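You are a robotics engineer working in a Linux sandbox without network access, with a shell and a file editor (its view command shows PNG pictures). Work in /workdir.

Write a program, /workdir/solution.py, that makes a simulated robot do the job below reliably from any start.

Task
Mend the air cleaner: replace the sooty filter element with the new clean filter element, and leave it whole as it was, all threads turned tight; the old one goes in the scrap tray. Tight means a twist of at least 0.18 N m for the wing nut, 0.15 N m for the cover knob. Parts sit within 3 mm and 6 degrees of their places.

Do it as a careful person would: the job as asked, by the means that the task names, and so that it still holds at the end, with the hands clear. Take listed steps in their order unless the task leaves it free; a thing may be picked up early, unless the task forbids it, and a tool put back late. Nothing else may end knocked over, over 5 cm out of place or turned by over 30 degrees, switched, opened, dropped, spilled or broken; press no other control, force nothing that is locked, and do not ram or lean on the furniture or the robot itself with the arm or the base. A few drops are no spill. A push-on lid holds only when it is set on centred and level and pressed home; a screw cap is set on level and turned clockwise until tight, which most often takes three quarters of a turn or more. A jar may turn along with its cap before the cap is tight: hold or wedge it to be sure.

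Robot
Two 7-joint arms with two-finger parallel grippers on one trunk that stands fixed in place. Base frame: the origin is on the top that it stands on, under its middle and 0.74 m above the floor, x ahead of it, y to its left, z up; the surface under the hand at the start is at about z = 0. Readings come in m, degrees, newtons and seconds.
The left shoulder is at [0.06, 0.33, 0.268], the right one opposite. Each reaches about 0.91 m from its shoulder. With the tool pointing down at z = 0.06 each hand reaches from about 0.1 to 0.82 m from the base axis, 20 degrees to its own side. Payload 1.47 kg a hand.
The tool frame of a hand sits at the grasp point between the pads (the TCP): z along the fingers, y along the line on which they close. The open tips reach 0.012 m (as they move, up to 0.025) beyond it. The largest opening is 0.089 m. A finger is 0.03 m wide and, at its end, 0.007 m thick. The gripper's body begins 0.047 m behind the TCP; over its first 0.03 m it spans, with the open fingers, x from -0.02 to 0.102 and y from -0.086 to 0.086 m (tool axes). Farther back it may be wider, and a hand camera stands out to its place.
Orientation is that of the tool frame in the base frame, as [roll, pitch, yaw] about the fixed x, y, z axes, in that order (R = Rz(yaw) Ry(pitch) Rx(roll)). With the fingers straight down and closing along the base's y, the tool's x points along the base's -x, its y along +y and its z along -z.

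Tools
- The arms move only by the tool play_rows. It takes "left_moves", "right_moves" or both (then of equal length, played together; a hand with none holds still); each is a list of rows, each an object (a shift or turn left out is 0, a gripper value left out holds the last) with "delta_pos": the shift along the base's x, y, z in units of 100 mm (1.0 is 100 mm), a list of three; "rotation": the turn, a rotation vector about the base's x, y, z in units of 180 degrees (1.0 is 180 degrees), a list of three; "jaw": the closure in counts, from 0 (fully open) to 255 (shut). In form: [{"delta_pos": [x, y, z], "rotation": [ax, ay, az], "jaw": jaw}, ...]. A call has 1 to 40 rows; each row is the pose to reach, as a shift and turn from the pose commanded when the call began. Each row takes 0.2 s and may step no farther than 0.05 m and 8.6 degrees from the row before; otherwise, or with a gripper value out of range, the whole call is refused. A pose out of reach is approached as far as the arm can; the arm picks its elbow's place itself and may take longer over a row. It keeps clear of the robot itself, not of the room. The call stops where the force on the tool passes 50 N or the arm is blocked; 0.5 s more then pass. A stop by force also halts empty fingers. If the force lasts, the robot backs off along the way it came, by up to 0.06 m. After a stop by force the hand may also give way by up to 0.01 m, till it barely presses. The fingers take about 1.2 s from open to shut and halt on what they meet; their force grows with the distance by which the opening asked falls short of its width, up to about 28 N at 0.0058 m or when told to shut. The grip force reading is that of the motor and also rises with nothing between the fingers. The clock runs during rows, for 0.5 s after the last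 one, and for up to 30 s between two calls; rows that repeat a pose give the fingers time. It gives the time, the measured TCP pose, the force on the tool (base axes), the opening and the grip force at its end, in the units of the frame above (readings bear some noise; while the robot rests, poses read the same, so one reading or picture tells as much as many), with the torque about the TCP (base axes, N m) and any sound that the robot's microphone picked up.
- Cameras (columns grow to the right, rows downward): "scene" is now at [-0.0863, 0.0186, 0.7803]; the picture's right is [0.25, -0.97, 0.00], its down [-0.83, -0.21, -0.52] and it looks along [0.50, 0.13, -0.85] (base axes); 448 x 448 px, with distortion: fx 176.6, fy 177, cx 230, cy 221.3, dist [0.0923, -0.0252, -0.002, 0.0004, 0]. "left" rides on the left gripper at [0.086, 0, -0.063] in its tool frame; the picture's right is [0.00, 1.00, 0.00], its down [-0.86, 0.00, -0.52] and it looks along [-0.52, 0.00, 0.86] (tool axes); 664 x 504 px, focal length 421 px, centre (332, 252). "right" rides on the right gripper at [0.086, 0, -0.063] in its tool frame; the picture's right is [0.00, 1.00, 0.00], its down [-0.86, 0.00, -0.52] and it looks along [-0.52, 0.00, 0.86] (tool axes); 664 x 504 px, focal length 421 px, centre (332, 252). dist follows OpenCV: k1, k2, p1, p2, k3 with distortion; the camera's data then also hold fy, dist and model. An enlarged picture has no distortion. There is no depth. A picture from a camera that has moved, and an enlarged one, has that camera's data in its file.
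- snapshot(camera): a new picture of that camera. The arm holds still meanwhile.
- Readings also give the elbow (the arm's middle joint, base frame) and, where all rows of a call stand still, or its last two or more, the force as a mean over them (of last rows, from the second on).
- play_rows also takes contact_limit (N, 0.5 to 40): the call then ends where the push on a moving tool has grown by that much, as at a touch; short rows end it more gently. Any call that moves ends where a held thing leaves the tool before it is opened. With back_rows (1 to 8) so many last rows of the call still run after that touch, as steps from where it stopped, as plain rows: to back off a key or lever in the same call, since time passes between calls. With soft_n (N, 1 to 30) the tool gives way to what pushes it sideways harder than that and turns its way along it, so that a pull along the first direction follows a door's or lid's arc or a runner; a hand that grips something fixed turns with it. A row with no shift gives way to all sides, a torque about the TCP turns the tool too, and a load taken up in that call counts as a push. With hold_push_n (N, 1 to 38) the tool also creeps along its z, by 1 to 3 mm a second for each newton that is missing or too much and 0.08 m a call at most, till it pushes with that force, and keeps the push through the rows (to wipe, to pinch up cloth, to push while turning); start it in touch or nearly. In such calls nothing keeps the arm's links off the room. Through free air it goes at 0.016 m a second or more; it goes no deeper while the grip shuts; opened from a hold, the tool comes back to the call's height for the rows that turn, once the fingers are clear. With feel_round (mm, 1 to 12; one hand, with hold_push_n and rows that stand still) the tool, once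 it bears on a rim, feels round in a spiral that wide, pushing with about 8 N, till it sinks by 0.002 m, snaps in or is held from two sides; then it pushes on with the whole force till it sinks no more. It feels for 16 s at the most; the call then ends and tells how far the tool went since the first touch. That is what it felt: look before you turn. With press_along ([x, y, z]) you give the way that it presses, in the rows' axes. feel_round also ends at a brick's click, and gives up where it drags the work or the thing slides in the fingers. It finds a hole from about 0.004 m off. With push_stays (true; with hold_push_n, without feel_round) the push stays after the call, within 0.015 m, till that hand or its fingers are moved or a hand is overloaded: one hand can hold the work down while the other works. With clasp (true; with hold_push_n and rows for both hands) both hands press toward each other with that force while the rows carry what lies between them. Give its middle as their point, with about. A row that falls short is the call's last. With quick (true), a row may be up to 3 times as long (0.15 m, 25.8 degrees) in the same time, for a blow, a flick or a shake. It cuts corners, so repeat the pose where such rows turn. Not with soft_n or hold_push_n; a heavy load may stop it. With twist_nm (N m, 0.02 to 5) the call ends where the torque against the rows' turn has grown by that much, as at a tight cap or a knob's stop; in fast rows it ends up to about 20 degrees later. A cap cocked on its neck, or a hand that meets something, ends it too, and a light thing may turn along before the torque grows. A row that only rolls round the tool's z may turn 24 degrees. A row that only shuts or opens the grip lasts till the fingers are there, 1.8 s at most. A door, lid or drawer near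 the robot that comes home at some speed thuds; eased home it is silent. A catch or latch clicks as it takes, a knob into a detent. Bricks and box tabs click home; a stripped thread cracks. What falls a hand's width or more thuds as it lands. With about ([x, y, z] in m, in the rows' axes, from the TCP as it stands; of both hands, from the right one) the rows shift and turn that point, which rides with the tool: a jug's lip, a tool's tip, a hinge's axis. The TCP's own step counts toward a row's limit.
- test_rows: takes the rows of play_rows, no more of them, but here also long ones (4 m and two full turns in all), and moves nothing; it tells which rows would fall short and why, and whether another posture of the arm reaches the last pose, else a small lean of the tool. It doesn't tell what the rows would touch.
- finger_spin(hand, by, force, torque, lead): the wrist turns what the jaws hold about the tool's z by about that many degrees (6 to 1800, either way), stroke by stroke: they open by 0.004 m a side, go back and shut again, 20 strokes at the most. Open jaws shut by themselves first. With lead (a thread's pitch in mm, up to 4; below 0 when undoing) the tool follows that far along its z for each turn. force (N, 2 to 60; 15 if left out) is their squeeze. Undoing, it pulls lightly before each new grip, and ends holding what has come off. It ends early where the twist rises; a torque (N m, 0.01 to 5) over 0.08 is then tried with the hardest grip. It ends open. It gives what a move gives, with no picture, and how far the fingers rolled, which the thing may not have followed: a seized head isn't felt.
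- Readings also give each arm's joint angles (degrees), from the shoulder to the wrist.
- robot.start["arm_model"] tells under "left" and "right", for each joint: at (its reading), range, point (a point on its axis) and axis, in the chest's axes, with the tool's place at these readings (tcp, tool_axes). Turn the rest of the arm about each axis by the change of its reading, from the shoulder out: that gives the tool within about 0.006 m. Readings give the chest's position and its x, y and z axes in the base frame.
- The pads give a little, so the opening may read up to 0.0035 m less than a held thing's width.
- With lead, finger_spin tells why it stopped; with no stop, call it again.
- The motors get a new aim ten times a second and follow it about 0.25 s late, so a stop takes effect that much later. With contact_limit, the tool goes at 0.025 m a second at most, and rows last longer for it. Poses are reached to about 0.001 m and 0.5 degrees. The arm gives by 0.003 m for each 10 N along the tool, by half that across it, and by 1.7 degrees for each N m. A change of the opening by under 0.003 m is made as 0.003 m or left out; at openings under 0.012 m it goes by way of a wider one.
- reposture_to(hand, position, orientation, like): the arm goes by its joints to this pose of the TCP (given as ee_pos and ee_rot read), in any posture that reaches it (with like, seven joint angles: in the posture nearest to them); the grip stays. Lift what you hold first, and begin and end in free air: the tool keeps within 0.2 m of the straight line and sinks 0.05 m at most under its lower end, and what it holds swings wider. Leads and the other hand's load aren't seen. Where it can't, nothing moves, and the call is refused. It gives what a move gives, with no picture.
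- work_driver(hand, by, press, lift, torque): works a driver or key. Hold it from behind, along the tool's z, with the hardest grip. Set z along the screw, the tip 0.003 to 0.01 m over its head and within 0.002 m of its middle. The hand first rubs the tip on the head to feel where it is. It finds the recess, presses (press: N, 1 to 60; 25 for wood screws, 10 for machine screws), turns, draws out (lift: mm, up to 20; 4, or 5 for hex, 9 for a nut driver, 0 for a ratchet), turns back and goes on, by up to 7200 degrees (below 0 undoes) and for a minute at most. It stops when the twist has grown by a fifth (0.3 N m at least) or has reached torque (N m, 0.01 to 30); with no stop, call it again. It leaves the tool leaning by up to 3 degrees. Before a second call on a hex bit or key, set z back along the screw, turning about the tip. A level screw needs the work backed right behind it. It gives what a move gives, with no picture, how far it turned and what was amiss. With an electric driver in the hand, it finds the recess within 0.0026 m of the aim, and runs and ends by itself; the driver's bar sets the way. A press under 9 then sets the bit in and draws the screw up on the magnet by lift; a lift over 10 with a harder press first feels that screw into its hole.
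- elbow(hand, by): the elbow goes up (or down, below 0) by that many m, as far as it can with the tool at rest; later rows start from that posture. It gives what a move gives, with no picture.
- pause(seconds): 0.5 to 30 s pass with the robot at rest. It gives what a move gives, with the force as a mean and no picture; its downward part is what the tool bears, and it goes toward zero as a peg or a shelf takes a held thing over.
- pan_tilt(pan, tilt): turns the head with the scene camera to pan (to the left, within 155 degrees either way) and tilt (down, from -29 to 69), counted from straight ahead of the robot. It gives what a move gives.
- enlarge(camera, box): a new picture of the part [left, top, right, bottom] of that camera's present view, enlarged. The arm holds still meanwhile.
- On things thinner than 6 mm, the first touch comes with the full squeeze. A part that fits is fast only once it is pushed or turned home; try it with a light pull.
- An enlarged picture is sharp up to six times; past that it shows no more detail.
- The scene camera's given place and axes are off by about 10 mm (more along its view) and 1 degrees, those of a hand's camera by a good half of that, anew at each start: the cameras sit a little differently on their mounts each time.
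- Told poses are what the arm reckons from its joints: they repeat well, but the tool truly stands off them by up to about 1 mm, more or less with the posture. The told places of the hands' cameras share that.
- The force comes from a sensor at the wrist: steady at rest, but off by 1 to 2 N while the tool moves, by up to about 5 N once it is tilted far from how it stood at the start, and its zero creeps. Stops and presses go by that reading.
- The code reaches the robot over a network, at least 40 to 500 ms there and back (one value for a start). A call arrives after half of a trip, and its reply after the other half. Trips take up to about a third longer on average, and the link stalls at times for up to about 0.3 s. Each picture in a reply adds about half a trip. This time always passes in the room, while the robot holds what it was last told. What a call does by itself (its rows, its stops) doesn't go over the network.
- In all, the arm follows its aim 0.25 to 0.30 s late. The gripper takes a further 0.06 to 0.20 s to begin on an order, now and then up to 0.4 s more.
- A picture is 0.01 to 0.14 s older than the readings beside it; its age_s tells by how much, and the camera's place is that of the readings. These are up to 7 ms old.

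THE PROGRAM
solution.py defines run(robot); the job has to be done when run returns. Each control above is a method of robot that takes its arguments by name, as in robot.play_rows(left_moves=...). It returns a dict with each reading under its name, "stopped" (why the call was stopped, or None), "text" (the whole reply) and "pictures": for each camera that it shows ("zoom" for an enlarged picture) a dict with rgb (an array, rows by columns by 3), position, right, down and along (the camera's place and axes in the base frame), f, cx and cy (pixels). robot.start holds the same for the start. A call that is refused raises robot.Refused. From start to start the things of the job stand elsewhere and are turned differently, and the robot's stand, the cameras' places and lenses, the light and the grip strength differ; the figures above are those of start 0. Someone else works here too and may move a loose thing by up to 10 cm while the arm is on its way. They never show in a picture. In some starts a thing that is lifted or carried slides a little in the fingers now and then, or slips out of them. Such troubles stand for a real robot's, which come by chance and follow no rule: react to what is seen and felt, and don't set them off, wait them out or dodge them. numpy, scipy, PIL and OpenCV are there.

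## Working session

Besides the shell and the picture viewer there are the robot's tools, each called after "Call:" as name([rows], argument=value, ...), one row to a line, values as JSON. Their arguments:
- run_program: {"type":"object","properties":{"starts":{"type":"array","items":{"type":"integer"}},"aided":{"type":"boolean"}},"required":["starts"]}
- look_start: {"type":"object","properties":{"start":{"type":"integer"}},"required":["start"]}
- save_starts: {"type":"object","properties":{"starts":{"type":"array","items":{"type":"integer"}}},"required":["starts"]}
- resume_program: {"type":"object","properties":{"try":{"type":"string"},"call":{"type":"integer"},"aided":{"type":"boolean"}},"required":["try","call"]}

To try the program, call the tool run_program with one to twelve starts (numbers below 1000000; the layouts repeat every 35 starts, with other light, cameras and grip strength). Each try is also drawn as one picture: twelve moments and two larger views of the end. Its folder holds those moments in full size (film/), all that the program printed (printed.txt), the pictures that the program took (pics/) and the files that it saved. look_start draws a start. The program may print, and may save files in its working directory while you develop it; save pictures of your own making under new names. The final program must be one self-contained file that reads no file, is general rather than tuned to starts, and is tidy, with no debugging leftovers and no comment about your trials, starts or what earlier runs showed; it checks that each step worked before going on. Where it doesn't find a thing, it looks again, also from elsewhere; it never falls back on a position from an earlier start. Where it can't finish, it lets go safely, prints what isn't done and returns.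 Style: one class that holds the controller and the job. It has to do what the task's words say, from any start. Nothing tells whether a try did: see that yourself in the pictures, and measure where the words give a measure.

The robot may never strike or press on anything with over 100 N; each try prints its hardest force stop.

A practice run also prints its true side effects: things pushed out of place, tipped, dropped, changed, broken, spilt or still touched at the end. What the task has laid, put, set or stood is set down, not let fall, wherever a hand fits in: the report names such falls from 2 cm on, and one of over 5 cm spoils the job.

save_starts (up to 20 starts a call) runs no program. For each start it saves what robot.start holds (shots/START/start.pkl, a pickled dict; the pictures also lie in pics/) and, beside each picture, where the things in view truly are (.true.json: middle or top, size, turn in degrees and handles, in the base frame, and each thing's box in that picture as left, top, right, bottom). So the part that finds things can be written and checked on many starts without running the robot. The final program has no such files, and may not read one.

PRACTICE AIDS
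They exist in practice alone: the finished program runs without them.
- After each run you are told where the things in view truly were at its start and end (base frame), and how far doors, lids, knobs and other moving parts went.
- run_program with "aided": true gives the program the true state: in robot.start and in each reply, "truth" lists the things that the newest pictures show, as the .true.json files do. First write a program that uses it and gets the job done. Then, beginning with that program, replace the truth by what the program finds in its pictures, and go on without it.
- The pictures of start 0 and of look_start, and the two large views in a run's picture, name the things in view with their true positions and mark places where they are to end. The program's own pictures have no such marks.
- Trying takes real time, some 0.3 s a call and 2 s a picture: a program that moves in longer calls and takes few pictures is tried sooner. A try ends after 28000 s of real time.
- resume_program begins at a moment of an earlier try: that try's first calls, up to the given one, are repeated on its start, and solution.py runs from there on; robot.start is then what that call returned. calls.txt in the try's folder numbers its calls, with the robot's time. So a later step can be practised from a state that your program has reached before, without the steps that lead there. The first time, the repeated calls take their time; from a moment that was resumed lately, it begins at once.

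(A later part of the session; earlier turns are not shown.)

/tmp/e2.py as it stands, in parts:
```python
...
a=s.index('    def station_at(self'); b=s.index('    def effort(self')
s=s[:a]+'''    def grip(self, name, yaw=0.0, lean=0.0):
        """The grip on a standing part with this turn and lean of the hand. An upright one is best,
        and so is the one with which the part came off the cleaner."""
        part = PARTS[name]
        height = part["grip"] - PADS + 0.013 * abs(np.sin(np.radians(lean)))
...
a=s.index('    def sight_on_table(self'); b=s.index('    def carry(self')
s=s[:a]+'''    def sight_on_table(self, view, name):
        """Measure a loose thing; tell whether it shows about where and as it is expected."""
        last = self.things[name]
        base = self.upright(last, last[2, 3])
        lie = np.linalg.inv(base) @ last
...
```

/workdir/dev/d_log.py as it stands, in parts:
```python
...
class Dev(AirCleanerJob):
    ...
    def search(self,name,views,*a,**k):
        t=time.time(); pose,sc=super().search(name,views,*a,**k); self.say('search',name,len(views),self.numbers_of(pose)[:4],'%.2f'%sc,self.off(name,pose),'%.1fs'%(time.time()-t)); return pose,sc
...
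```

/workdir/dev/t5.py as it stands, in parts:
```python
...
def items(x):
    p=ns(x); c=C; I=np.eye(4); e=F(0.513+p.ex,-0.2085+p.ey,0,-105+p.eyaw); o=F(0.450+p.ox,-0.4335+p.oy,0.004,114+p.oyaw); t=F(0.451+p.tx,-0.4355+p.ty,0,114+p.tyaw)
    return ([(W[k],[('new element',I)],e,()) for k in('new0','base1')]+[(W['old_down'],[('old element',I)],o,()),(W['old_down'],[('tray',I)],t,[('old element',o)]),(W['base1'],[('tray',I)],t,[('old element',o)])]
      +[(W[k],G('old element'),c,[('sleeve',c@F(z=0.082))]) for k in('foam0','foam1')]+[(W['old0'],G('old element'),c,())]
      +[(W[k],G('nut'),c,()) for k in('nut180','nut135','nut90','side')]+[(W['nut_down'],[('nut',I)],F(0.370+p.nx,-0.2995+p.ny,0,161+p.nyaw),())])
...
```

```bash
cd /workdir; python3 - <<'E'
import re,numpy as np,collections
d=collections.defaultdict(list)
for l in open('/tmp/a.txt').read().splitlines()+open('/tmp/b.txt').read().splitlines():
    m=re.search(r'm [\d.]+ ([a-z ]+) \[(.*?)\] \[(.*?)\]',l)
    if m: d[m[1]].append(list(map(float,m[3].split())))
for k,v in d.items():
    v=np.array(v); print(k,len(v),v.mean(0).round(2),v.std(0).round(2),np.abs(v).max(0))
E
cat dev/plan.py; cat dev/mockall.sh; cat dev/d_log.py dev/d_full.py dev/d_drop.py
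```

```text
new element 21 [ 0.02  0.12 -0.39] [0.44 0.42 0.45] [0.7 1.  1.3]
sleeve 30 [ 0.19 -0.01  0.66] [0.4  0.41 0.52] [1.  0.9 1.9]
plate 36 [ 0.14 -0.21 -0.39] [0.46 0.43 0.52] [1.3 1.1 1.7]
nut 25 [0.34 0.17 0.62] [0.53 0.33 0.53] [1.3 0.8 1.6]
cover 22 [0.35 0.03 0.38] [0.44 0.44 0.41] [1.1 0.9 1.1]
knob 16 [-0.72 -0.   -0.66] [0.55 0.36 1.35] [1.6 0.6 5.5]
import sys,pickle,time,os,glob; sys.path[:0]=['/workdir','/workdir/dev']
import solution as S,mock,numpy as np,cv2
from logs import load
from logs2 import load2
np.set_printoptions(precision=3,suppress=True,linewidth=200)
T=pickle.load(open('/workdir/dev/truth.pkl','rb'))
class M(mock.Mock):
    def pause(s,seconds): s.t+=0.8; return s.reply()
    def test_rows(s,**k): return {'text':''}
    def reply(s):
        r=super().reply()
        for h in s.A: r[h+'_grip_force']=28
        return r
class J(S.AirCleanerJob):
    verbose=False; mingap=1; notes=[]
    def survey(self):
        s=self.s; f=f'/workdir/dev/cache/{s}.pkl'
        if not os.path.exists(f):
            runs=sorted(glob.glob(f'/workdir/runs/02[2-9]_start{s}/log.pkl'))
            L=load2(runs[0].split('/')[3]) if runs else load(T[s]['run']); keep=dict(self.state)
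            V=[self.view_of(h,self.robot.start['pictures'][h]) for h in S.SIDE]
            for e in L: self.state.update(e['state']); V.append(self.view_of(e['hand'],e['pic']))
            self.take_stock(V,("cleaner", "leaflet", "tray", "new element")); self.state=keep
            pickle.dump((self.things,self.bare_table(V)),open(f,'wb'))
        self.things,self.bare=pickle.load(open(f,"rb")); self.outline_table(); self.lenses={h:np.array([0.086,0,-0.063]) for h in S.SIDE}
        for n in ('cleaner','new element'):
            t=T[s].get({'cleaner':'filter cover','new element':'clean filter element'}[n]); self.things[n]=self.frame(*t['centre'][:2],0,t['yaw'])
        for hand in sorted(S.SIDE, key=lambda hand: -S.SIDE[hand] * self.station(hand)[1]): self.rest(hand)
    def call(self,c,**a):
        h=self.holder(); p=h and self.tool(h)[:3,3]; r=super().call(c,**a)
        if h and c in('play_rows','reposture_to'):
            q=self.tool(h)[:3,3]; self.tracks.append([p,q]); d=np.linalg.norm(q-p); self.carried+=d; self.exposed+=d*(self.at(self.brink,np.linspace(p,q,10))>0.8).mean()
        return r
    def look(self,hand): self.aim[hand]=self.tool(hand); return {'tool':self.tool(hand),'held':[]}
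    def measure(self,views,group,pose,*a,**k): return pose,0.9
    def note_table(self,v): pass
    def calibrate(self,hand):
        V=[]
        for height, aside in ((0.32, 0.07), (0.32, -0.07), (0.24, 0.0)): V+=self.look_from_above(hand, self.things["cleaner"], height, V, aside)
        self.notes.append('cal %s %s'%(hand[0],[(round(self.yaw_of(v['tool'])),float(round(v['tool'][2,3],2))) for v in V])); self.mounts[hand]=np.eye(4)
    def set_jaws(self,hand,w):
        r=super().set_jaws(hand,w)
        if w<self.span+1e-4: self.robot.w[hand]=self.span; self.state[hand+'_width']=r=self.span
        return r
    def take(self,hand,name,leans):
        self.span=S.PARTS[name]['span']; r=super().take(hand,name,leans); self.notes.append(('' if r else '!!')+hand[0]+':'+name[:3]+('/%.0f'%self.station(hand)[4] if len(leans)>1 else '')); return r
    def unscrew(self,hand,name):
        st=self.station(hand)
        for i in range(2): self.roll(hand,180); self.regrip(hand,name,st,-180)
        self.roll(hand,180); self.set_jaws(hand,0); return True
    def screw_on(self,hand,name,seat):
        st=self.station(hand)
        for i in range(2): self.roll(hand,-180); self.regrip(hand,name,st,180)
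        self.roll(hand,-90); self.set_jaws(hand,0); return True
    def lower(self,hand,z,g): self.move_to_height(hand,z); return 0
    def approach(self,hand,options,width=None,ignore=(),prices=0.0):
        k=super().approach(hand,options,width,ignore,prices)
        if k is None: self.notes.append('NONE')
        else:
            tb=self.hand_balls(self.width(hand) if width is None else width,self.loads[hand]); o=np.array(options[k],float); o[:,3]+=self.station(hand)[3]-o[0,3]
            _,g,_=self.rehearse(hand,self.posture(hand)[None],o[None],tb,ignore)
            if g[0]<0.012: self.notes.append('(gap %.0f)'%(g[0]*1000))
        return k
    def set_down(self,hand,pose):
        self.placed.append((self.loads[hand][0],pose)); return super().set_down(hand,pose)
def draw(j,s):
    im=cv2.cvtColor((j.bare*200).astype('u1'),cv2.COLOR_GRAY2BGR); im[...,2]=np.maximum(im[...,2],j.brink*255); im=cv2.resize(im,None,fx=4,fy=4,interpolation=cv2.INTER_NEAREST)
    def px(p): return ((p[...,:2]-S.WORK_AREA[:2])*400+2).astype(np.int32)
    for n,p in j.first+j.placed:
        l,b,_=S.PARTS[n]['size']; c=j.apply(p,np.array([[1,1,0],[1,-1,0],[-1,-1,0],[-1,1,0]])*[l/2,b/2,0]); cv2.polylines(im,[px(c)],True,(0,0,255) if (n,p) in [] or any(p is q for _,q in j.placed) else (255,128,0),1); cv2.putText(im,n[:2],tuple(px(p[:3,3]).tolist()),0,0.35,(0,160,0),1)
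    for tr in j.tracks: cv2.polylines(im,[px(np.array(tr))],False,(0,200,200),1)
    for y in (0.33,-0.33): cv2.circle(im,tuple(px(np.array([0.06,y])).tolist()),20,(255,0,255),1)
    im=np.ascontiguousarray(np.rot90(im[::-1],1)); cv2.putText(im,str(s),(5,25),0,0.8,(0,255,255),2); return im
if __name__=='__main__':
    os.makedirs('/workdir/dev/cache',exist_ok=True)
    for s in (map(int,sys.argv[1:]) if sys.argv[1:] else range(35)):
        r=M(s); j=J(r); j.s=s; j.notes=[]; j.placed=[]; j.tracks=[]; j.carried=j.exposed=0; t=time.time(); j.span=0
        sv=j.survey
        def survey(): sv(); j.first=list(j.things.items())
        j.survey=survey
        try: j.mend()
        except RuntimeError as e: j.notes.append('GAVE UP '+str(e))
        print(s,'cpu %.0f t %.0f rep %d carried %.1f exposed %.2f'%(time.time()-t,r.t,r.nrep,j.carried,j.exposed),*j.notes,flush=True); cv2.imwrite(f'/workdir/dev/cache/{s}.png',draw(j,s))
#!/bin/bash
cd /workdir; rm -rf /tmp/mockall; mkdir /tmp/mockall; cat src/[0-8]*.py > /tmp/mockall/solution.py; cp dev/plan.py /tmp/mockall/; cd /tmp/mockall
sed -i "s#sys.path\[:0\]=\['/workdir','/workdir/dev'\]#sys.path[:0]=['/tmp/mockall','/workdir/dev']#" plan.py
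(OMP_NUM_THREADS=1 nohup python3 plan.py $(seq 0 2 34) > a.txt 2>&1 &) ; (OMP_NUM_THREADS=1 nohup python3 plan.py $(seq 1 2 33) > b.txt 2>&1 &)

import sys,pickle,time
np.set_printoptions(precision=4,suppress=True,linewidth=200)
TRUE={'cleaner':'filter cover','leaflet':'air cleaner leaflet','tray':'scrap tray','new element':'clean filter element','old element':'sooty filter element','sleeve':'foam sleeve','plate':'filter plate','nut':'wing nut','cover':'filter cover','knob':'cover knob'}
T0=time.time()
class Dev(AirCleanerJob):
    ncall=0; truth={}; fresh={}; nview=0
    def say(self,*a): print('[%d %.0f %.0f]'%(self.ncall,self.state['time'],time.time()-T0),*a)
    def call(self,control,**a):
        t=time.time()
        try: rep=super().call(control,**a)
        except self.robot.Refused as e:
            self.say('   REFUSED',control,e); raise
        except self.Slipped:
            self.ncall+=1; self.say('SLIPPED in',control); raise
        self.ncall+=1
        if rep.get('truth'):
            self.fresh={t['name']:t for t in rep['truth'] if 'centre' in t}; self.truth.update(self.fresh)
        if control=='snapshot':
            p=dict(rep['pictures'][a['camera']]); p['rgb']=cv2.imencode('.jpg',p['rgb'],[cv2.IMWRITE_JPEG_QUALITY,98,cv2.IMWRITE_JPEG_SAMPLING_FACTOR,cv2.IMWRITE_JPEG_SAMPLING_FACTOR_444])[1].tobytes()
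            self.nview+=1
            with open('log.pkl','ab') as f: pickle.dump(dict(n=self.ncall,hand=a['camera'],pic=p,state={k:v for k,v in self.state.items() if k not in('pictures','arm_model')},truth=rep.get('truth'),mem=self.memory()),f)
            self.say('   look',self.nview-1,a['camera'],self.station(a['camera']))
        elif control=='test_rows': self.say('   test',rep['text'][:200])
        elif control!='pause':
            h=a.get('hand') or ('left' if 'left_moves' in a else 'right')
            extra=[l for l in rep['text'].split('\n') if not l.startswith(('left_','right_','time','chest','head')) and 'joints allow' not in l and l.strip()]
            self.say('  ',control[:4],h[0],len(a.get(h+'_moves',())),{k:v for k,v in a.items() if k not in('hand','left_moves','right_moves','position','orientation','like')} or '',np.array([*self.state[h+'_ee_pos'],self.state[h+'_ee_rot'][2]]),'w',self.width(h),self.state[h+'_grip_force'],'F',self.force(h),'Tz',self.state[h+'_ft_torque'][2],'q',np.round(self.state[h+'_joint angles']).astype(int),(' | '.join(extra))[:260])
        return rep
    def memory(self): return {k:getattr(self,k) for k in('lenses','mounts','wood','bare','brink','things','stack','loads','spans','grasps','rests','aim','hand') if hasattr(self,k)}
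    def off(self,name,pose):
        t=self.fresh.get(TRUE[name]) or self.truth.get(TRUE[name])
        if not t: return ''
        c=self.apply(pose,(0,0,t['size'][2]/2))
        return 'err %s %s%s'%(np.round([*(c[:2]-t['centre'][:2])*1000,(pose[2,3]-t['foot_top_z'][0])*1000*(name!='cleaner'),self.wrap(self.yaw_of(pose)-t['yaw'],PARTS[name]['period'])],1),'tilt %s'%t['tilt'] if t['tilt'] else '','' if TRUE[name] in self.fresh else '(old)')
    def search(self,name,views,*a,**k):
        t=time.time(); pose,sc=super().search(name,views,*a,**k); self.say('search',name,len(views),self.numbers_of(pose)[:4],'%.2f'%sc,self.off(name,pose),'%.1fs'%(time.time()-t)); return pose,sc
    def measure(self,views,group,pose,reach,*a,**k):
        t=time.time(); p,m=super().measure(views,group,pose,reach,*a,**k); d=self.numbers_of(np.linalg.inv(pose)@p)
        self.say('measure',group[0][0],'shift',np.round([*d[:3]*1000,*d[3:]],1),'merit %.2f'%m,self.off(group[0][0],p@group[0][1]),'%.1fs'%(time.time()-t)); return p,m
    def approach(self,hand,options,*a,**k):
        t=time.time(); r=super().approach(hand,options,*a,**k); self.say('approach',hand,len(options),'->',r,'%.1fs'%(time.time()-t)); return r
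    def tr(self,name):
        t=self.fresh.get(TRUE[name]); return t and 'TRUE %s yaw %s tilt %s'%(t['centre'],t['yaw'],t['tilt'])
    def make_out(self,name,views,place):
        p,m=super().make_out(name,views,place); self.say('MADE OUT',name,self.apply(p,(0,0,PARTS[name]['size'][2]/2)),'yaw %.0f tilt %.0f merit %.2f'%(self.yaw_of(p),self.tilt_of(p),m),self.tr(name)); return p,m
    def line_up(self,hand,name,leans):
        p,g=super().line_up(hand,name,leans)
        self.say('LINE UP',hand,name,None if p is None else (p[2].round(3),'span %.4f price %.1f after %.0f'%(g.span,g.price,self.tilt_of(self.rightest(name,g.pose,g.span))))); return p,g
    def take(self,hand,name,leans):
        r=super().take(hand,name,leans); self.say('TAKE',hand,name,r); return r
    def set_down(self,hand,pose):
        self.say('SET DOWN',self.loads[hand][0],'tilt %.0f'%self.tilt_of(pose),self.station_for(hand,pose).round(3)); r=super().set_down(hand,pose); self.say('SET DOWN ->',r); return r
    def fit(self,hand):
        n=self.loads[hand][0]; r=super().fit(hand); self.say('FIT',n,r); return r
    def scrap(self,hand):
        r=super().scrap(hand); self.say('SCRAP',r); return r
    def drag(self,name):
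        self.say('DRAG',name); super().drag(name)
    def find(self,hand,name):
        self.say('FIND',name); super().find(hand,name); self.say('FOUND',name,'stack' if name in self.stack else '',self.numbers_of(self.place_of(name)).round(3))
def run(robot):
    sys.stdout=open('out.txt','w',buffering=1)
    j=Dev(robot)
    try: j.mend(); print('DONE')
    except RuntimeError as e: print('GAVE UP',e); j.give_up(e)
    except Exception:
        import traceback; traceback.print_exc(file=sys.stdout)

class Dropper(Dev):
    """Practice only: lets go of loads on the way, to exercise the recovery."""
    left=None; drops=0; chance=0.4
    def call(self,control,**a):
        h=self.holder(); rows=h and a.get(h+'_moves')
        if not h: self.left=None
        if control=='play_rows' and rows and not any('jaw' in r for r in rows):
            if self.left is None:
                r=self.dice; name=self.loads[h][0]
                p=self.chance*(0.3 if name in self.dropped else 1)
                self.left=(r.uniform(0.02,0.14) if r.uniform()<0.6 else r.uniform(0.14,0.45)) if r.uniform()<p else 1e9
            run=np.cumsum(np.linalg.norm(np.diff([[0,0,0]]+[r['delta_pos'] for r in rows],axis=0),axis=1))/10
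            if run[-1]>self.left and 'contact_limit' not in a:
                k=int(np.searchsorted(run,self.left)); rows=[dict(r) for r in rows[:k+4]]
                for r in rows[k:]: r['jaw']=int(255*(1-(self.spans[h]+0.007)/OPEN))
                rows+=rows[-1:]*2
                self.dropped.add(self.loads[h][0]); self.left=None
                super().call(control,**{h+'_moves':rows[:40]}); self.say('DROPPED',self.loads[h][0],self.tool(h)[:3,3]); raise self.Slipped
            self.left-=run[-1]
        return super().call(control,**a)
def run(robot):
    sys.stdout=open('out.txt','w',buffering=1)
    j=Dropper(robot); j.dropped=set(); j.dice=np.random.default_rng(int(abs(robot.start['right_ee_pos'][0])*1e4+robot.start['pictures']['left']['rgb'].sum()))
    try: j.mend(); print('DONE')
    except RuntimeError as e: print('GAVE UP',e); j.give_up(e)
    except Exception:
        import traceback; traceback.print_exc(file=sys.stdout)
```

```bash
cd /workdir; cat src/50_fallen.py; cat dev/mock.py
```

```text
    # ------------------------------------------------------------------ lost and fallen parts

    def fallen(self, pose):
        return self.tilt_of(pose) > TOPPLED

    def lowest(self, name, pose):
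        return self.apply(pose, self.shape(name)[2])[:, 2].min()

    def find_slipped(self, hand):
        name, held = self.loads[hand]
        self.aim[hand] = self.tool(hand)
        self.things[name] = self.upright(self.aim[hand] @ held)
        self.let_go(hand, self.spans[hand] + 0.016, self.station(hand)[2] + 0.04)
        self.find(hand, name)

    def find(self, hand, name):
        """Look for a thing that isn't where it was: first round about, then all over the table.
        It is likelier to lie near its last place, and where the table was bare."""
        last = self.place_of(name)
        self.forget(name)
        x, y = last[:2, 3]
        views, area = [], (x - 0.3, y - 0.3, x + 0.3, y + 0.3)
        odds = 0.7 + 0.3 * self.ramp(self.leeway(name) + PARTS[name]["size"][0] / 2, 0, 0.015)
        odds *= 1 - 0.25 * self.ramp(self.distances(last), 0.1, 0.5)
        off_stud = np.inf if name == "tray" else np.linalg.norm(self.things["cleaner"][:2, 3] - (x, y))
        if off_stud < 0.01 and self.inspect(hand, name, self.seat_of(name, 0)):
            return
        for stage in range(2 + len(OUTLOOKS) * (not self.holder())):
            if stage < 2:
                views += self.look_from_above(hand, last, 0.26 + 0.12 * stage, views)
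            else:
                views += self.outlooks(OUTLOOKS[stage - 2])
                area = WORK_AREA
            for enough in (0.9, 0.4) if stage else (0.9,):
                pose, score = self.search(name, views, area, odds=odds)
                if score > enough * PARTS[name]["score"]:
                    if name == "tray":
                        self.things[name] = pose
                    if name == "tray" or self.inspect(hand, name, pose):
                        return
                    odds *= self.distances(pose) > 0.04
            if 0.01 <= off_stud < 0.12 and not stage and self.inspect(hand, name, self.seat_of(name, 0)):
                return
        raise RuntimeError(f"the {name} is not to be found")

    def inspect(self, hand, name, place):
        """Look closely at a place from two sides and note how a part lies there; tell whether it
        is there at all."""
        height = max(0.09 + 0.7 * PARTS[name]["size"][0], 0.25 * (place[2, 3] > ALOFT))
        for looker in (hand, self.other(hand)):
            self.take_turn(looker)
            if views := self.look_from_above(looker, place, height, []):
                break
        else:
            return False
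        views += self.look_from_above(looker, place, height, views)
        pose, merit = self.make_out(name, views, place)
        if merit < SURE:
            return False
        if not self.fallen(pose) and np.linalg.norm(pose[:2, 3] - self.things["cleaner"][:2, 3]) < 0.006:
            self.note_mounted(name, pose)
        else:
            self.things[name] = pose if self.fallen(pose) else self.upright(pose, pose[2, 3])
        return True

    def guesses(self, name, views, place):
        """Poses in which a part may lie near a place, each with the frame in which it is to be
        fitted, the reach of that fit, and how likely it is."""
        part = PARTS[name]
        turn, height = 120 if "twist" in part else 12, part["size"][2]
        for pose, likely in ((place, 1.4), (place @ self.frame(z=height, roll=180), 1.2)):
            yield pose, pose, (0.011, 0.011, 0.005, min(turn, part["period"] / 2), 0, 0), likely
        for roll in (0, 180, *part["lies"]):
            for pose in self.outline_fits(name, views, place, roll)[:2]:
                base = self.frame(*self.apply(pose, (0, 0, height / 2)), self.yaw_of(pose))
                yield pose, base, (0.005, 0.005, 0.003, turn, 0, 6), 1.2
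        for pose in self.outline_fits(name, views, place):
            yield pose, pose, (0.003, 0.003, 0.003, min(turn, 30), 8, 8), 1.0

    def weigh(self, name, views, place, guess, base, reach, likely):
        """Fit a guess. Returns its weight, which is greatest if it explains many edges without
        sinking into the table, its merit and its pose."""
        (around, ignore), lie = self.surroundings(name, guess), np.linalg.inv(base) @ guess
        base, merit = self.measure(views, [(name, lie)], base, reach, around, ignore)
        pose = base @ lie
        near = np.linalg.norm(pose[:2, 3] - place[:2, 3]) < 0.04 + PARTS[name]["size"][0] / 2
        if not near or not self.coloured_like(name, views, pose):
            return 0.0, 0.0, place
        edges = sum(len(self.shown_edges(view, self.free_range(view, ignore), [(name, lie)],
                                         base, around)[0]) for view in views)
        return likely * edges * merit ** 3 * self.ramp(self.lowest(name, pose), -0.009, -0.002), merit, pose

    def make_out(self, name, views, place):
        """The pose of a part that may lie anyhow near a place, and its merit."""
        fits = [self.weigh(name, views, place, *guess) for guess in self.guesses(name, views, place)]
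        for _ in range(2):
            pose = max(fits, key=lambda fit: fit[0])[2]
            fits.append(self.weigh(name, views, place, pose, pose, (0.003, 0.003, 0.003, 5, 12, 12), 1.0))
        _, merit, pose = max(fits, key=lambda fit: fit[0])
        return self.frame(z=max(0, -self.lowest(name, pose))) @ pose, merit

    def patches(self, view, name):
        """How far each pixel is from the colours of a part, and the slope of that distance."""
        if name not in view:
            colours = {ring[0] for ring in PARTS[name]["colours"]} - {"around"}
            own = (sum(view["colours"][colour] for colour in colours) > 0.5).astype(np.uint8)
            own = cv2.morphologyEx(own, cv2.MORPH_CLOSE, np.ones((9, 9), np.uint8))
            gaps = cv2.distanceTransform(1 - own, cv2.DIST_L2, 5)
            view[name] = np.dstack([gaps, *np.gradient(gaps)[::-1]])
        return view[name]

    def coloured_like(self, name, views, pose):
        """Whether the views show a part's colours at this pose. Only the new element is yellow."""
        cloud, (around, ignore) = self.apply(pose, self.shape(name)[2]), self.surroundings(name, pose)
        samples = []
        for view in views:
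            pixels = self.project(view, cloud[None])
            seen = self.in_sight(view, self.free_range(view, ignore), cloud[None], pixels)
            seen &= ~self.hidden(cloud, self.eye(view)[:3, 3], around)
            maps = np.dstack([self.patches(view, name)[..., 0] < 3, view["colours"]["yellow"],
                              view["colours"][PARTS[name]["colours"][0][0]]]).astype(np.float32)
            samples.extend(cv2.remap(maps, pixels, None, cv2.INTER_LINEAR)[seen])
        if len(samples) < 0.35 * len(views) * len(cloud):
            return False
        own, yellow, main = np.mean(samples, axis=0)
        clean = yellow > 0.13 and PARTS[name] is ELEMENT
        return own > 0.8 and main > 0.25 and clean == (name == "new element")

    def surroundings(self, name, pose):
        """For a thing on top of the cleaner, the exact shapes to use there, and whose boxes not to."""
        return (self.mounted(), ("cleaner",)) if self.lowest(name, pose) > ALOFT else ([], ())

    def outline_fits(self, name, views, place, roll=None):
        """A few unlike poses in which a part fits inside the patches of its colours. Each comes
        of a random pose near the place, pushed into the patches and out of the table. With a
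        roll, the part rests on the table that way and can only slide."""
        cloud, size, count = self.shape(name)[2], PARTS[name]["size"][0], 240 if roll is None else 50
        middle = cloud.mean(axis=0)
        points = cloud[self.random.choice(len(cloud), 150)] - middle
        turns = Rotation.from_quat(self.random.normal(size=(count, 4)))
        centres = self.apply(place, middle + self.random.normal(size=(count, 3)) * (size / 6 + 0.005))
        free, depths = np.ones(6), [self.free_range(view) for view in views]
        if roll is not None:
            turns = Rotation.from_euler("ZX", self.random.uniform((0, roll), (360, roll), (count, 2)), True)
            centres[:, 2] = place[2, 3] - (turns.as_matrix()[:, 2] @ (cloud - middle).T).min(axis=1)
            free = np.array([1, 1, 0, 0, 0, 1])
        for _ in range(30):
            arms = points @ turns.as_matrix().transpose(0, 2, 1)
            world = arms + centres[:, None]
            sunk = world[..., 2] < 0
            misses, ways, inside = [-world[..., 2] * sunk], [sunk[..., None] * [0, 0, -1]], 0
            for view, depth in zip(views, depths):
                eye, pixels = self.eye(view), self.project(view, world)
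                seen = self.in_sight(view, depth, world, pixels)
                found = cv2.remap(self.patches(view, name), pixels, None, cv2.INTER_LINEAR) * seen[..., None]
                local = (world - eye[:3, 3]) @ eye[:3, :3]
                forward = -np.sum(found[..., 1:] * local[..., :2], axis=-1) / local[..., 2]
                misses.append(found[..., 0] * local[..., 2] / view["focal"][0])
                ways.append(np.dstack([found[..., 1:], forward]) @ eye[:3, :3].T)
                inside += seen.mean(axis=1) / len(views)
            misses = np.hstack(misses)
            rows = np.hstack([np.dstack([way, np.cross(arms, way) * 3 / size]) for way in ways]) * free
            gram = rows.transpose(0, 2, 1) @ rows + 0.7 * np.eye(6)
            steps = -1.3 * np.linalg.solve(gram, rows.transpose(0, 2, 1) @ misses[..., None])[..., 0]
            centres += steps[:, :3]
            turns = Rotation.from_rotvec(steps[:, 3:] * 3 / size) * turns
        scores = 0.2 * inside - np.minimum(misses / (0.03 * size), 1).sum(axis=1) / len(points)
        axes, poses = turns.as_matrix(), []
        while len(poses) < 5 and np.isfinite(scores.max()):
            best = scores.argmax()
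            poses.append(self.frame(*centres[best], *turns[best].as_euler("ZYX", degrees=True))
                         @ self.frame(*-middle))
            scores[axes[:, :, 2] @ axes[best, :, 2] > 0.9] = -np.inf
        return poses

    def drag(self, name):
        """Press lightly on a part that can't be gripped where it lies, and slide it into the open."""
        pose = self.things.pop(name)
        leeway, cloud = self.leeway(name), self.apply(pose, self.shape(name)[2])
        self.things[name], top = pose, cloud.mean(axis=0)
        apart = np.linalg.norm(cloud[:, :2] - top[:2], axis=1)
        top[2] = cloud[apart < apart.min() + 0.012, 2].max()
        pulls = [0.08 * self.frame(yaw=yaw)[:3, 0] for yaw in range(0, 360, 20)]
        pull = max(pulls, key=lambda pull: self.at(leeway - 0.05 * self.brink,
                                                   [top + pull / 2, top + pull]).sum())
        tips = [self.station_at(self.tool_frame((*top, yaw, lean)) @ self.frame(z=-self.tip_reach(0)))
                for yaw, lean in itertools.product(range(0, 360, 30), (0, -20, 20, -40))]
        shifts = np.array([0, 0, 1, 1])[:, None] * np.append(pull, np.zeros(3))
        paths = np.array(tips)[:, None] + shifts + np.array([0.05, 0.01, 0.01, 0.05])[:, None] * UP
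        hand = min(SIDE, key=lambda hand: self.effort(hand, paths, 0.0, (name,)))
        self.take_turn(hand)
        self.set_jaws(hand, 0.0)
        k = self.approach(hand, paths, ignore=(name,), prices=np.abs(paths[:, 0, 4]) / 12)
        if k is None:
            raise RuntimeError(f"the {name} lies where no hand can get at it")
        self.move_to_height(hand, max(tips[k][2] - 0.01, 0.028), step=0.003, contact_limit=3)
        here = self.station(hand)
        self.play(hand, self.line(here, here + shifts[-1], 0.008), hold_push_n=4, press_along=[0, 0, -1])
        self.move_to_height(hand, here[2] + 0.05)
        self.set_jaws(hand, PARTS[name]["opening"])
        self.things[name] = self.frame(*pull) @ pose
        self.find(hand, name)

    def headroom(self, name, grip, span, downs, steepest=STEEPEST):
        """For each direction in a part's frame that might point down, how far the hand, shut or
        opened a little, stays over the part's lowest point."""
        balls = np.vstack([self.hand_balls(width) for width in (span, span + 0.016)])
        radii = balls[:, 3] + 0.015 * (balls[:, 2] < -0.05)
        room = ((downs @ self.shape(name)[2].T).max(axis=1)
                - (downs @ self.apply(grip, balls[:, :3]).T + radii).max(axis=1))
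        return np.where(downs @ grip[:3, 2] > np.cos(np.radians(steepest)), room, -1)

    def rightest(self, name, grip, span):
        """The most upright pose in which a hand with this grip can rest a part on the table."""
        tilts, headings = np.radians(np.mgrid[0:181:6, 0:360:15]).reshape(2, -1)
        axes = np.stack([np.cos(headings), np.sin(headings), 0 * headings], axis=1)
        turns = Rotation.from_rotvec(axes * tilts[:, None]).as_matrix()
        room = self.headroom(name, grip, span, -turns[:, 2])
        pose = np.eye(4)
        pose[:3, :3] = turns[np.argmin(tilts - room + 1e3 * np.maximum(0, -0.003 - room))]
        cloud = self.apply(pose, self.shape(name)[2])
        return self.frame(*-cloud[:, :2].mean(axis=0), -cloud[:, 2].min()) @ pose

    def pinches(self, name, pose):
        """The grips with which a fallen part can be taken, priced by how well they right it."""
        cloud, down, grips = self.shape(name)[2], -pose[2, :3], []
        steepest = STEEPEST / 2 if self.lowest(name, pose) > ALOFT else STEEPEST
        for (yaw, roll), lean in itertools.product(JAW_LINES, range(0, 360, 15)):
            facing = self.frame(*cloud.mean(axis=0), yaw, 0, roll) @ self.frame(pitch=lean)
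            if facing[:3, 2] @ down < np.cos(np.radians(steepest)):
                continue
            for place, span, price in self.pinch_places(self.apply(np.linalg.inv(facing), cloud)):
                ways = [facing @ self.frame(*place, side) for side in (0, 180)]
                ways = [way for way in ways if self.headroom(name, way, span, down[None])[0] > 0.0015]
                grips += [Grip(way, span, span + 0.016,
                               price + self.tilt_of(self.rightest(name, way, span)) / 5
                               + self.tilt_of(pose @ way @ FLIP) / 30) for way in ways]
                if ways:
                    break
        grips.sort(key=lambda grip: grip.price)
        return grips[:48]

    @staticmethod
    def pinch_places(cloud):
        """Where jaws that close along y and point along z get a firm hold of a cloud of points:
        the grasp point, the span and a price, best first."""
        squares = np.round(cloud[:, ::2] / 0.002).astype(int) + 50
        faces = np.full((2, 100, 100), -1, np.float32)
        for face, side in zip(faces, (1, -1)):
            np.maximum.at(face, tuple(squares.T), side * cloud[:, 1])

        def most(values, across, behind, ahead):
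            window = np.ones((2 * across + 1, behind + ahead + 1), np.uint8)
            return cv2.dilate(values, window, anchor=(behind, across))

        high, low = (most(face, 9, 30, 5) for face in faces)
        firm = most(most(faces[0], 1, 1, 1) + most(faces[1], 1, 1, 1), 4, 8, 0)
        x, z = (np.mgrid[0:100, 0:100] - 50) * 0.002
        prices = 1500 * np.maximum(0, high + low - firm - 0.001) + 100 * np.hypot(x, z)
        fits = (high + low < OPEN - 0.016) & (high + low > 0.002) & (z - PADS - 0.04 < cloud[:, 2].min())
        order = [k for k in np.argsort(prices, axis=None)[:400] if fits.flat[k] and prices.flat[k] < 12]
        return [((x.flat[k], (high - low).flat[k] / 2, z.flat[k] - PADS), float((high + low).flat[k]),
                 prices.flat[k]) for k in order]
import sys,numpy as np,pickle
sys.path.insert(0,'/workdir/dev')
from kin0 import *
class Mock:
    class Refused(Exception): pass
    def __init__(s,i):
        s.start=pickle.load(open(f'/workdir/shots/{i}/start.pkl','rb')); st=s.start
        s.A={h:Arm(st['arm_model'][h],np.array(st['chest position'])) for h in('left','right')}
        s.q={h:np.radians(st[h+'_joint angles']) for h in s.A}; s.w={h:0.0888 for h in s.A}; s.t=0; s.rng=np.random.default_rng(i); s.nrep=0
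    def reply(s):
        r={'time':s.t,'stopped':None,'text':''}
        for h in s.A:
            p,R,_,_=s.A[h].fk(s.q[h]); r[h+'_ee_pos']=list(p); r[h+'_ee_rot']=list(Rot.from_matrix(R).as_euler('xyz',degrees=True))
            r[h+'_joint angles']=np.degrees(s.q[h]).round(1).tolist(); r[h+'_width']=s.w[h]; r[h+'_wrist_force']=[0,0,0]
        return r
    def play_rows(s,left_moves=None,right_moves=None,**k):
        h='left' if left_moves else 'right'; p0,R0,_,_=s.A[h].fk(s.q[h]); lp=np.zeros(3); lr=np.zeros(3)
        for r in left_moves or right_moves:
            d=np.array(r['delta_pos'])/10; rv=np.array(r['rotation'])*np.pi
            assert np.linalg.norm(d-lp)<0.0501 and np.degrees((Rot.from_rotvec(rv)*Rot.from_rotvec(lr).inv()).magnitude())<24.1,(d-lp,rv,lr); lp=d; lr=rv
            s.q[h]=s.A[h].follow(s.q[h],p0+d,Rot.from_rotvec(rv).as_matrix()@R0,n=2); s.t+=0.2
            if 'jaw' in r: s.w[h]=0.0888*(1-r['jaw']/255)
        s.t+=0.8; return s.reply()
    def reposture_to(s,hand,position,orientation,like):
        s.t+=2.5; s.nrep+=1
        s.q[hand]=s.A[hand].follow(np.radians(like)+s.rng.normal(0,0.06,7),np.array(position),Rot.from_euler('xyz',orientation,degrees=True).as_matrix(),n=4); return s.reply()
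    def snapshot(s,camera): return {'pictures':{camera:{'rgb':np.zeros((2,2,3),'u1')}}}
```

```bash
cd /workdir; python3 dev/fits.py 035 "sleeve" | cut -c1-260 | head -80; cat dev/d_x.py
```

```text
106 l sleeve True  part [-1.9 -1.2] cl [-2.  -0.7] miss [-0.1  0.5] drift [ 0.1 -0.2] z 0.1315 yaw -90 [ 0.1 -0.9  0.5] 0.92 175 19.9s
110 l sleeve True  part [0.2 1.7] cl [-1.1  0.9] miss [-1.3 -0.8] drift [-0.3 -0.1] z 0.1327 yaw 45 [-0.2  0.3  0.6] 0.87 168 tilt 1 
115 r sleeve True  part [-0.6 -0.6] cl [ 0.5 -0.2] miss [1.1 0.4] drift [-0.3  0.5] z 0.1345 yaw -90 [-0.6 -0.7  0. ] 0.93 166 tilt 1 
118 sleeve False --
118 sleeve False --
118 l sleeve False part [-0.5 -0.9] cl [-0.6  0.5] miss [-0.1  1.4] drift [ 0.2 -0.1] z 0.1413 yaw -90 [ 0.1 -0.7  0. ] 0.93 173 2.6s
118 l sleeve False part [-1.3 -1.3] cl [-0.6  0.4] miss [0.7 1.7] drift [-0.5 -1.4] z 0.1398 yaw -90 [ 0.2 -1.3  0.6] 0.81 173 tilt 1 
118 l sleeve False part [-0.9 -0.9] cl [-0.8  0.3] miss [0.1 1.2] drift [-0.7  0.2] z 0.1357 yaw -90 [ 0.2 -0.7  0.1] 0.90 169 tilt 6 
118 r sleeve True  part [ 1.5 -0. ] cl [1.  0.1] miss [-0.5  0.1] drift [0.5 0.5] z 0.1355 yaw 90 [0.1 0.4 0.5] 0.91 125 3.2s
119 r sleeve True  part [-0.1  0.7] cl [-0.4 -0.5] miss [-0.3 -1.2] drift [-0.4 -0.7] z 0.1309 yaw 44 [-1.2  0.7  0.6] 0.92 137 5.8s
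120 sleeve False --
120 sleeve False --
120 r sleeve True  part [1.2 1.9] cl [1.  0.5] miss [-0.2 -1.4] drift [-0.3  0. ] z 0.1312 yaw 90 [-0.3 -0.4  0.9] 0.91 179 5.9s
123 r sleeve False part [-0.6  1.6] cl [-0.3  0. ] miss [ 0.3 -1.6] drift [0.  0.6] z 0.1531 yaw 91 [-0.4  0.4  0.3] 0.91 174 tilt 1 
123 r sleeve False part [-0.6  1.1] cl [-0.3  0.1] miss [ 0.3 -1. ] drift [ 0.  -0.4] z 0.1476 yaw 91 [-0.5  0.5 -0.8] 0.93 174 tilt 2 
123 r sleeve False part [-0.2  1.4] cl [-0.4  0.1] miss [-0.2 -1.3] drift [0.1 0.7] z 0.1563 yaw 90 [-0.9  0.1  0.7] 0.91 175 3.3s
123 r sleeve False part [-0.9  1.4] cl [-0.3 -0.1] miss [ 0.6 -1.5] drift [-0.2  1.1] z 0.1386 yaw 91 [-0.3  0.8 -0.4] 0.83 175 tilt 4 
123 l sleeve True  part [-1.2 -0.2] cl [-0.8 -0.3] miss [ 0.4 -0.1] drift [ 0.3 -0.4] z 0.1361 yaw 91 [-0.3  0.1  0.6] 0.91 116 tilt 1 
126 r sleeve True  part [3.4 2.2] cl [3.1 1.1] miss [-0.3 -1.1] drift [-0.2  0.8] z 0.1372 yaw 88 [0.  0.4 0. ] 0.94 176 tilt 1 
128 r sleeve True  part [0.3 0.7] cl [ 0.  -0.2] miss [-0.3 -0.9] drift [ 0.4 -0.2] z 0.1382 yaw 90 [-1.3  1.   0.4] 0.86 174 tilt 1 
130 r sleeve False part [1.  2.8] cl [1.1 1.2] miss [ 0.1 -1.6] drift [0.3 0.6] z 0.1409 yaw 90 [-0.6  0.3  0.2] 0.89 175 4.0s
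130 sleeve False --
130 r sleeve False part [1. 2.] cl [1.  0.9] miss [ 0.  -1.1] drift [-0.1  0.4] z 0.1552 yaw 90 [-0.4 -0.2  0.1] 0.92 174 3.7s
130 r sleeve True  part [1.4 1.7] cl [1.  1.1] miss [-0.4 -0.6] drift [-0.4  1. ] z 0.1299 yaw 90 [-0.7 -0.3  0.3] 0.92 177 tilt 1 
139 l sleeve True  part [-0.   0.4] cl [-0.2  0.2] miss [-0.2 -0.2] drift [-0.7  0. ] z 0.1346 yaw 90 [-0.1 -0.1  0.5] 0.91 122 10.5s
def sag(j,hand,label):
    v=j.look(hand); j.sight_load(hand,v); g=np.linalg.inv(j.loads[hand][1]); j.say('SAG',label,'w',j.width(hand),j.state[hand+'_grip_force'],((g[:3,3]-(0,0,0.049))*1000).round(1),'tilt %.1f'%j.tilt_of(g@FLIP),j.tr('sleeve'))
def sleeve(j,hand,w):
    path,grip=j.line_up(hand,'sleeve',UPRIGHT); pose=j.things['sleeve']; j.spans[hand]=0.056
    j.move(hand,path[0]); j.move(hand,path[2],step=0.005,contact_limit=6); j.set_jaws(hand,w)
    j.loads[hand]='sleeve',np.linalg.inv(grip.pose); j.forget('sleeve')
    j.move_to_height(hand,path[2,2]+0.03,step=0.01); sag(j,hand,'%.3f lifted'%w)
    j.call('pause',seconds=30); sag(j,hand,'30 s')
    s=j.station(hand); j.play(hand,(j.line(s,s+0.16*UP)+j.line(s+0.16*UP,s))*2); sag(j,hand,'shaken')
    if w<0.05:
        j.set_jaws(hand,0.051); sag(j,hand,'relaxed'); j.call('pause',seconds=10); sag(j,hand,'10 s')
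    j.set_down(hand,pose)
def offset_fit(j,hand,name,dx,dy):
    j.take(hand,name,UPRIGHT); part=PARTS[name]; threaded='twist' in part
    lower=j.lower
    def low2(hand,z,guarded):
        j.lower=lower; j.move(hand,j.station(hand)+[dx,dy,0,0,0,0]); short=lower(hand,z,guarded); j.say('SHORT',short)
        if short>0.003:
            j.play(hand,[j.station(hand)],hold_push_n=5,feel_round=4); j.say('TEXT',j.state['text'][-500:]); j.aim[hand]=j.tool(hand)
            j.say('SHORT2',j.station(hand)[2]-z)
            j.move_to_height(hand,j.station(hand)[2]+0.002); short=lower(hand,z,1); j.say('SHORT3',short)
        return short
    j.lower=low2
    for _ in range(3):
        if j.fit(hand): break
        if not j.loads[hand]: j.take(hand,name,UPRIGHT)
def run(robot):
    j=resumed(robot); hand='left'; j.feels=lambda h:j.width(h)>0.005
    try:
        del j.mounts[hand]; j.calibrate(hand)
        for w in (0.051,0.046,0.040): sleeve(j,hand,w)
        j.take(hand,'sleeve',UPRIGHT); j.fit(hand)
        offset_fit(j,hand,'plate',0.002,0.0015)
        offset_fit(j,hand,'nut',-0.002,0.002)
        j.say('skip')
        offset_fit(j,hand,'cover',0.001,0.003)
        offset_fit(j,hand,'knob',0.002,-0.001)
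    except Exception:
        import traceback; traceback.print_exc(file=sys.stdout)
```

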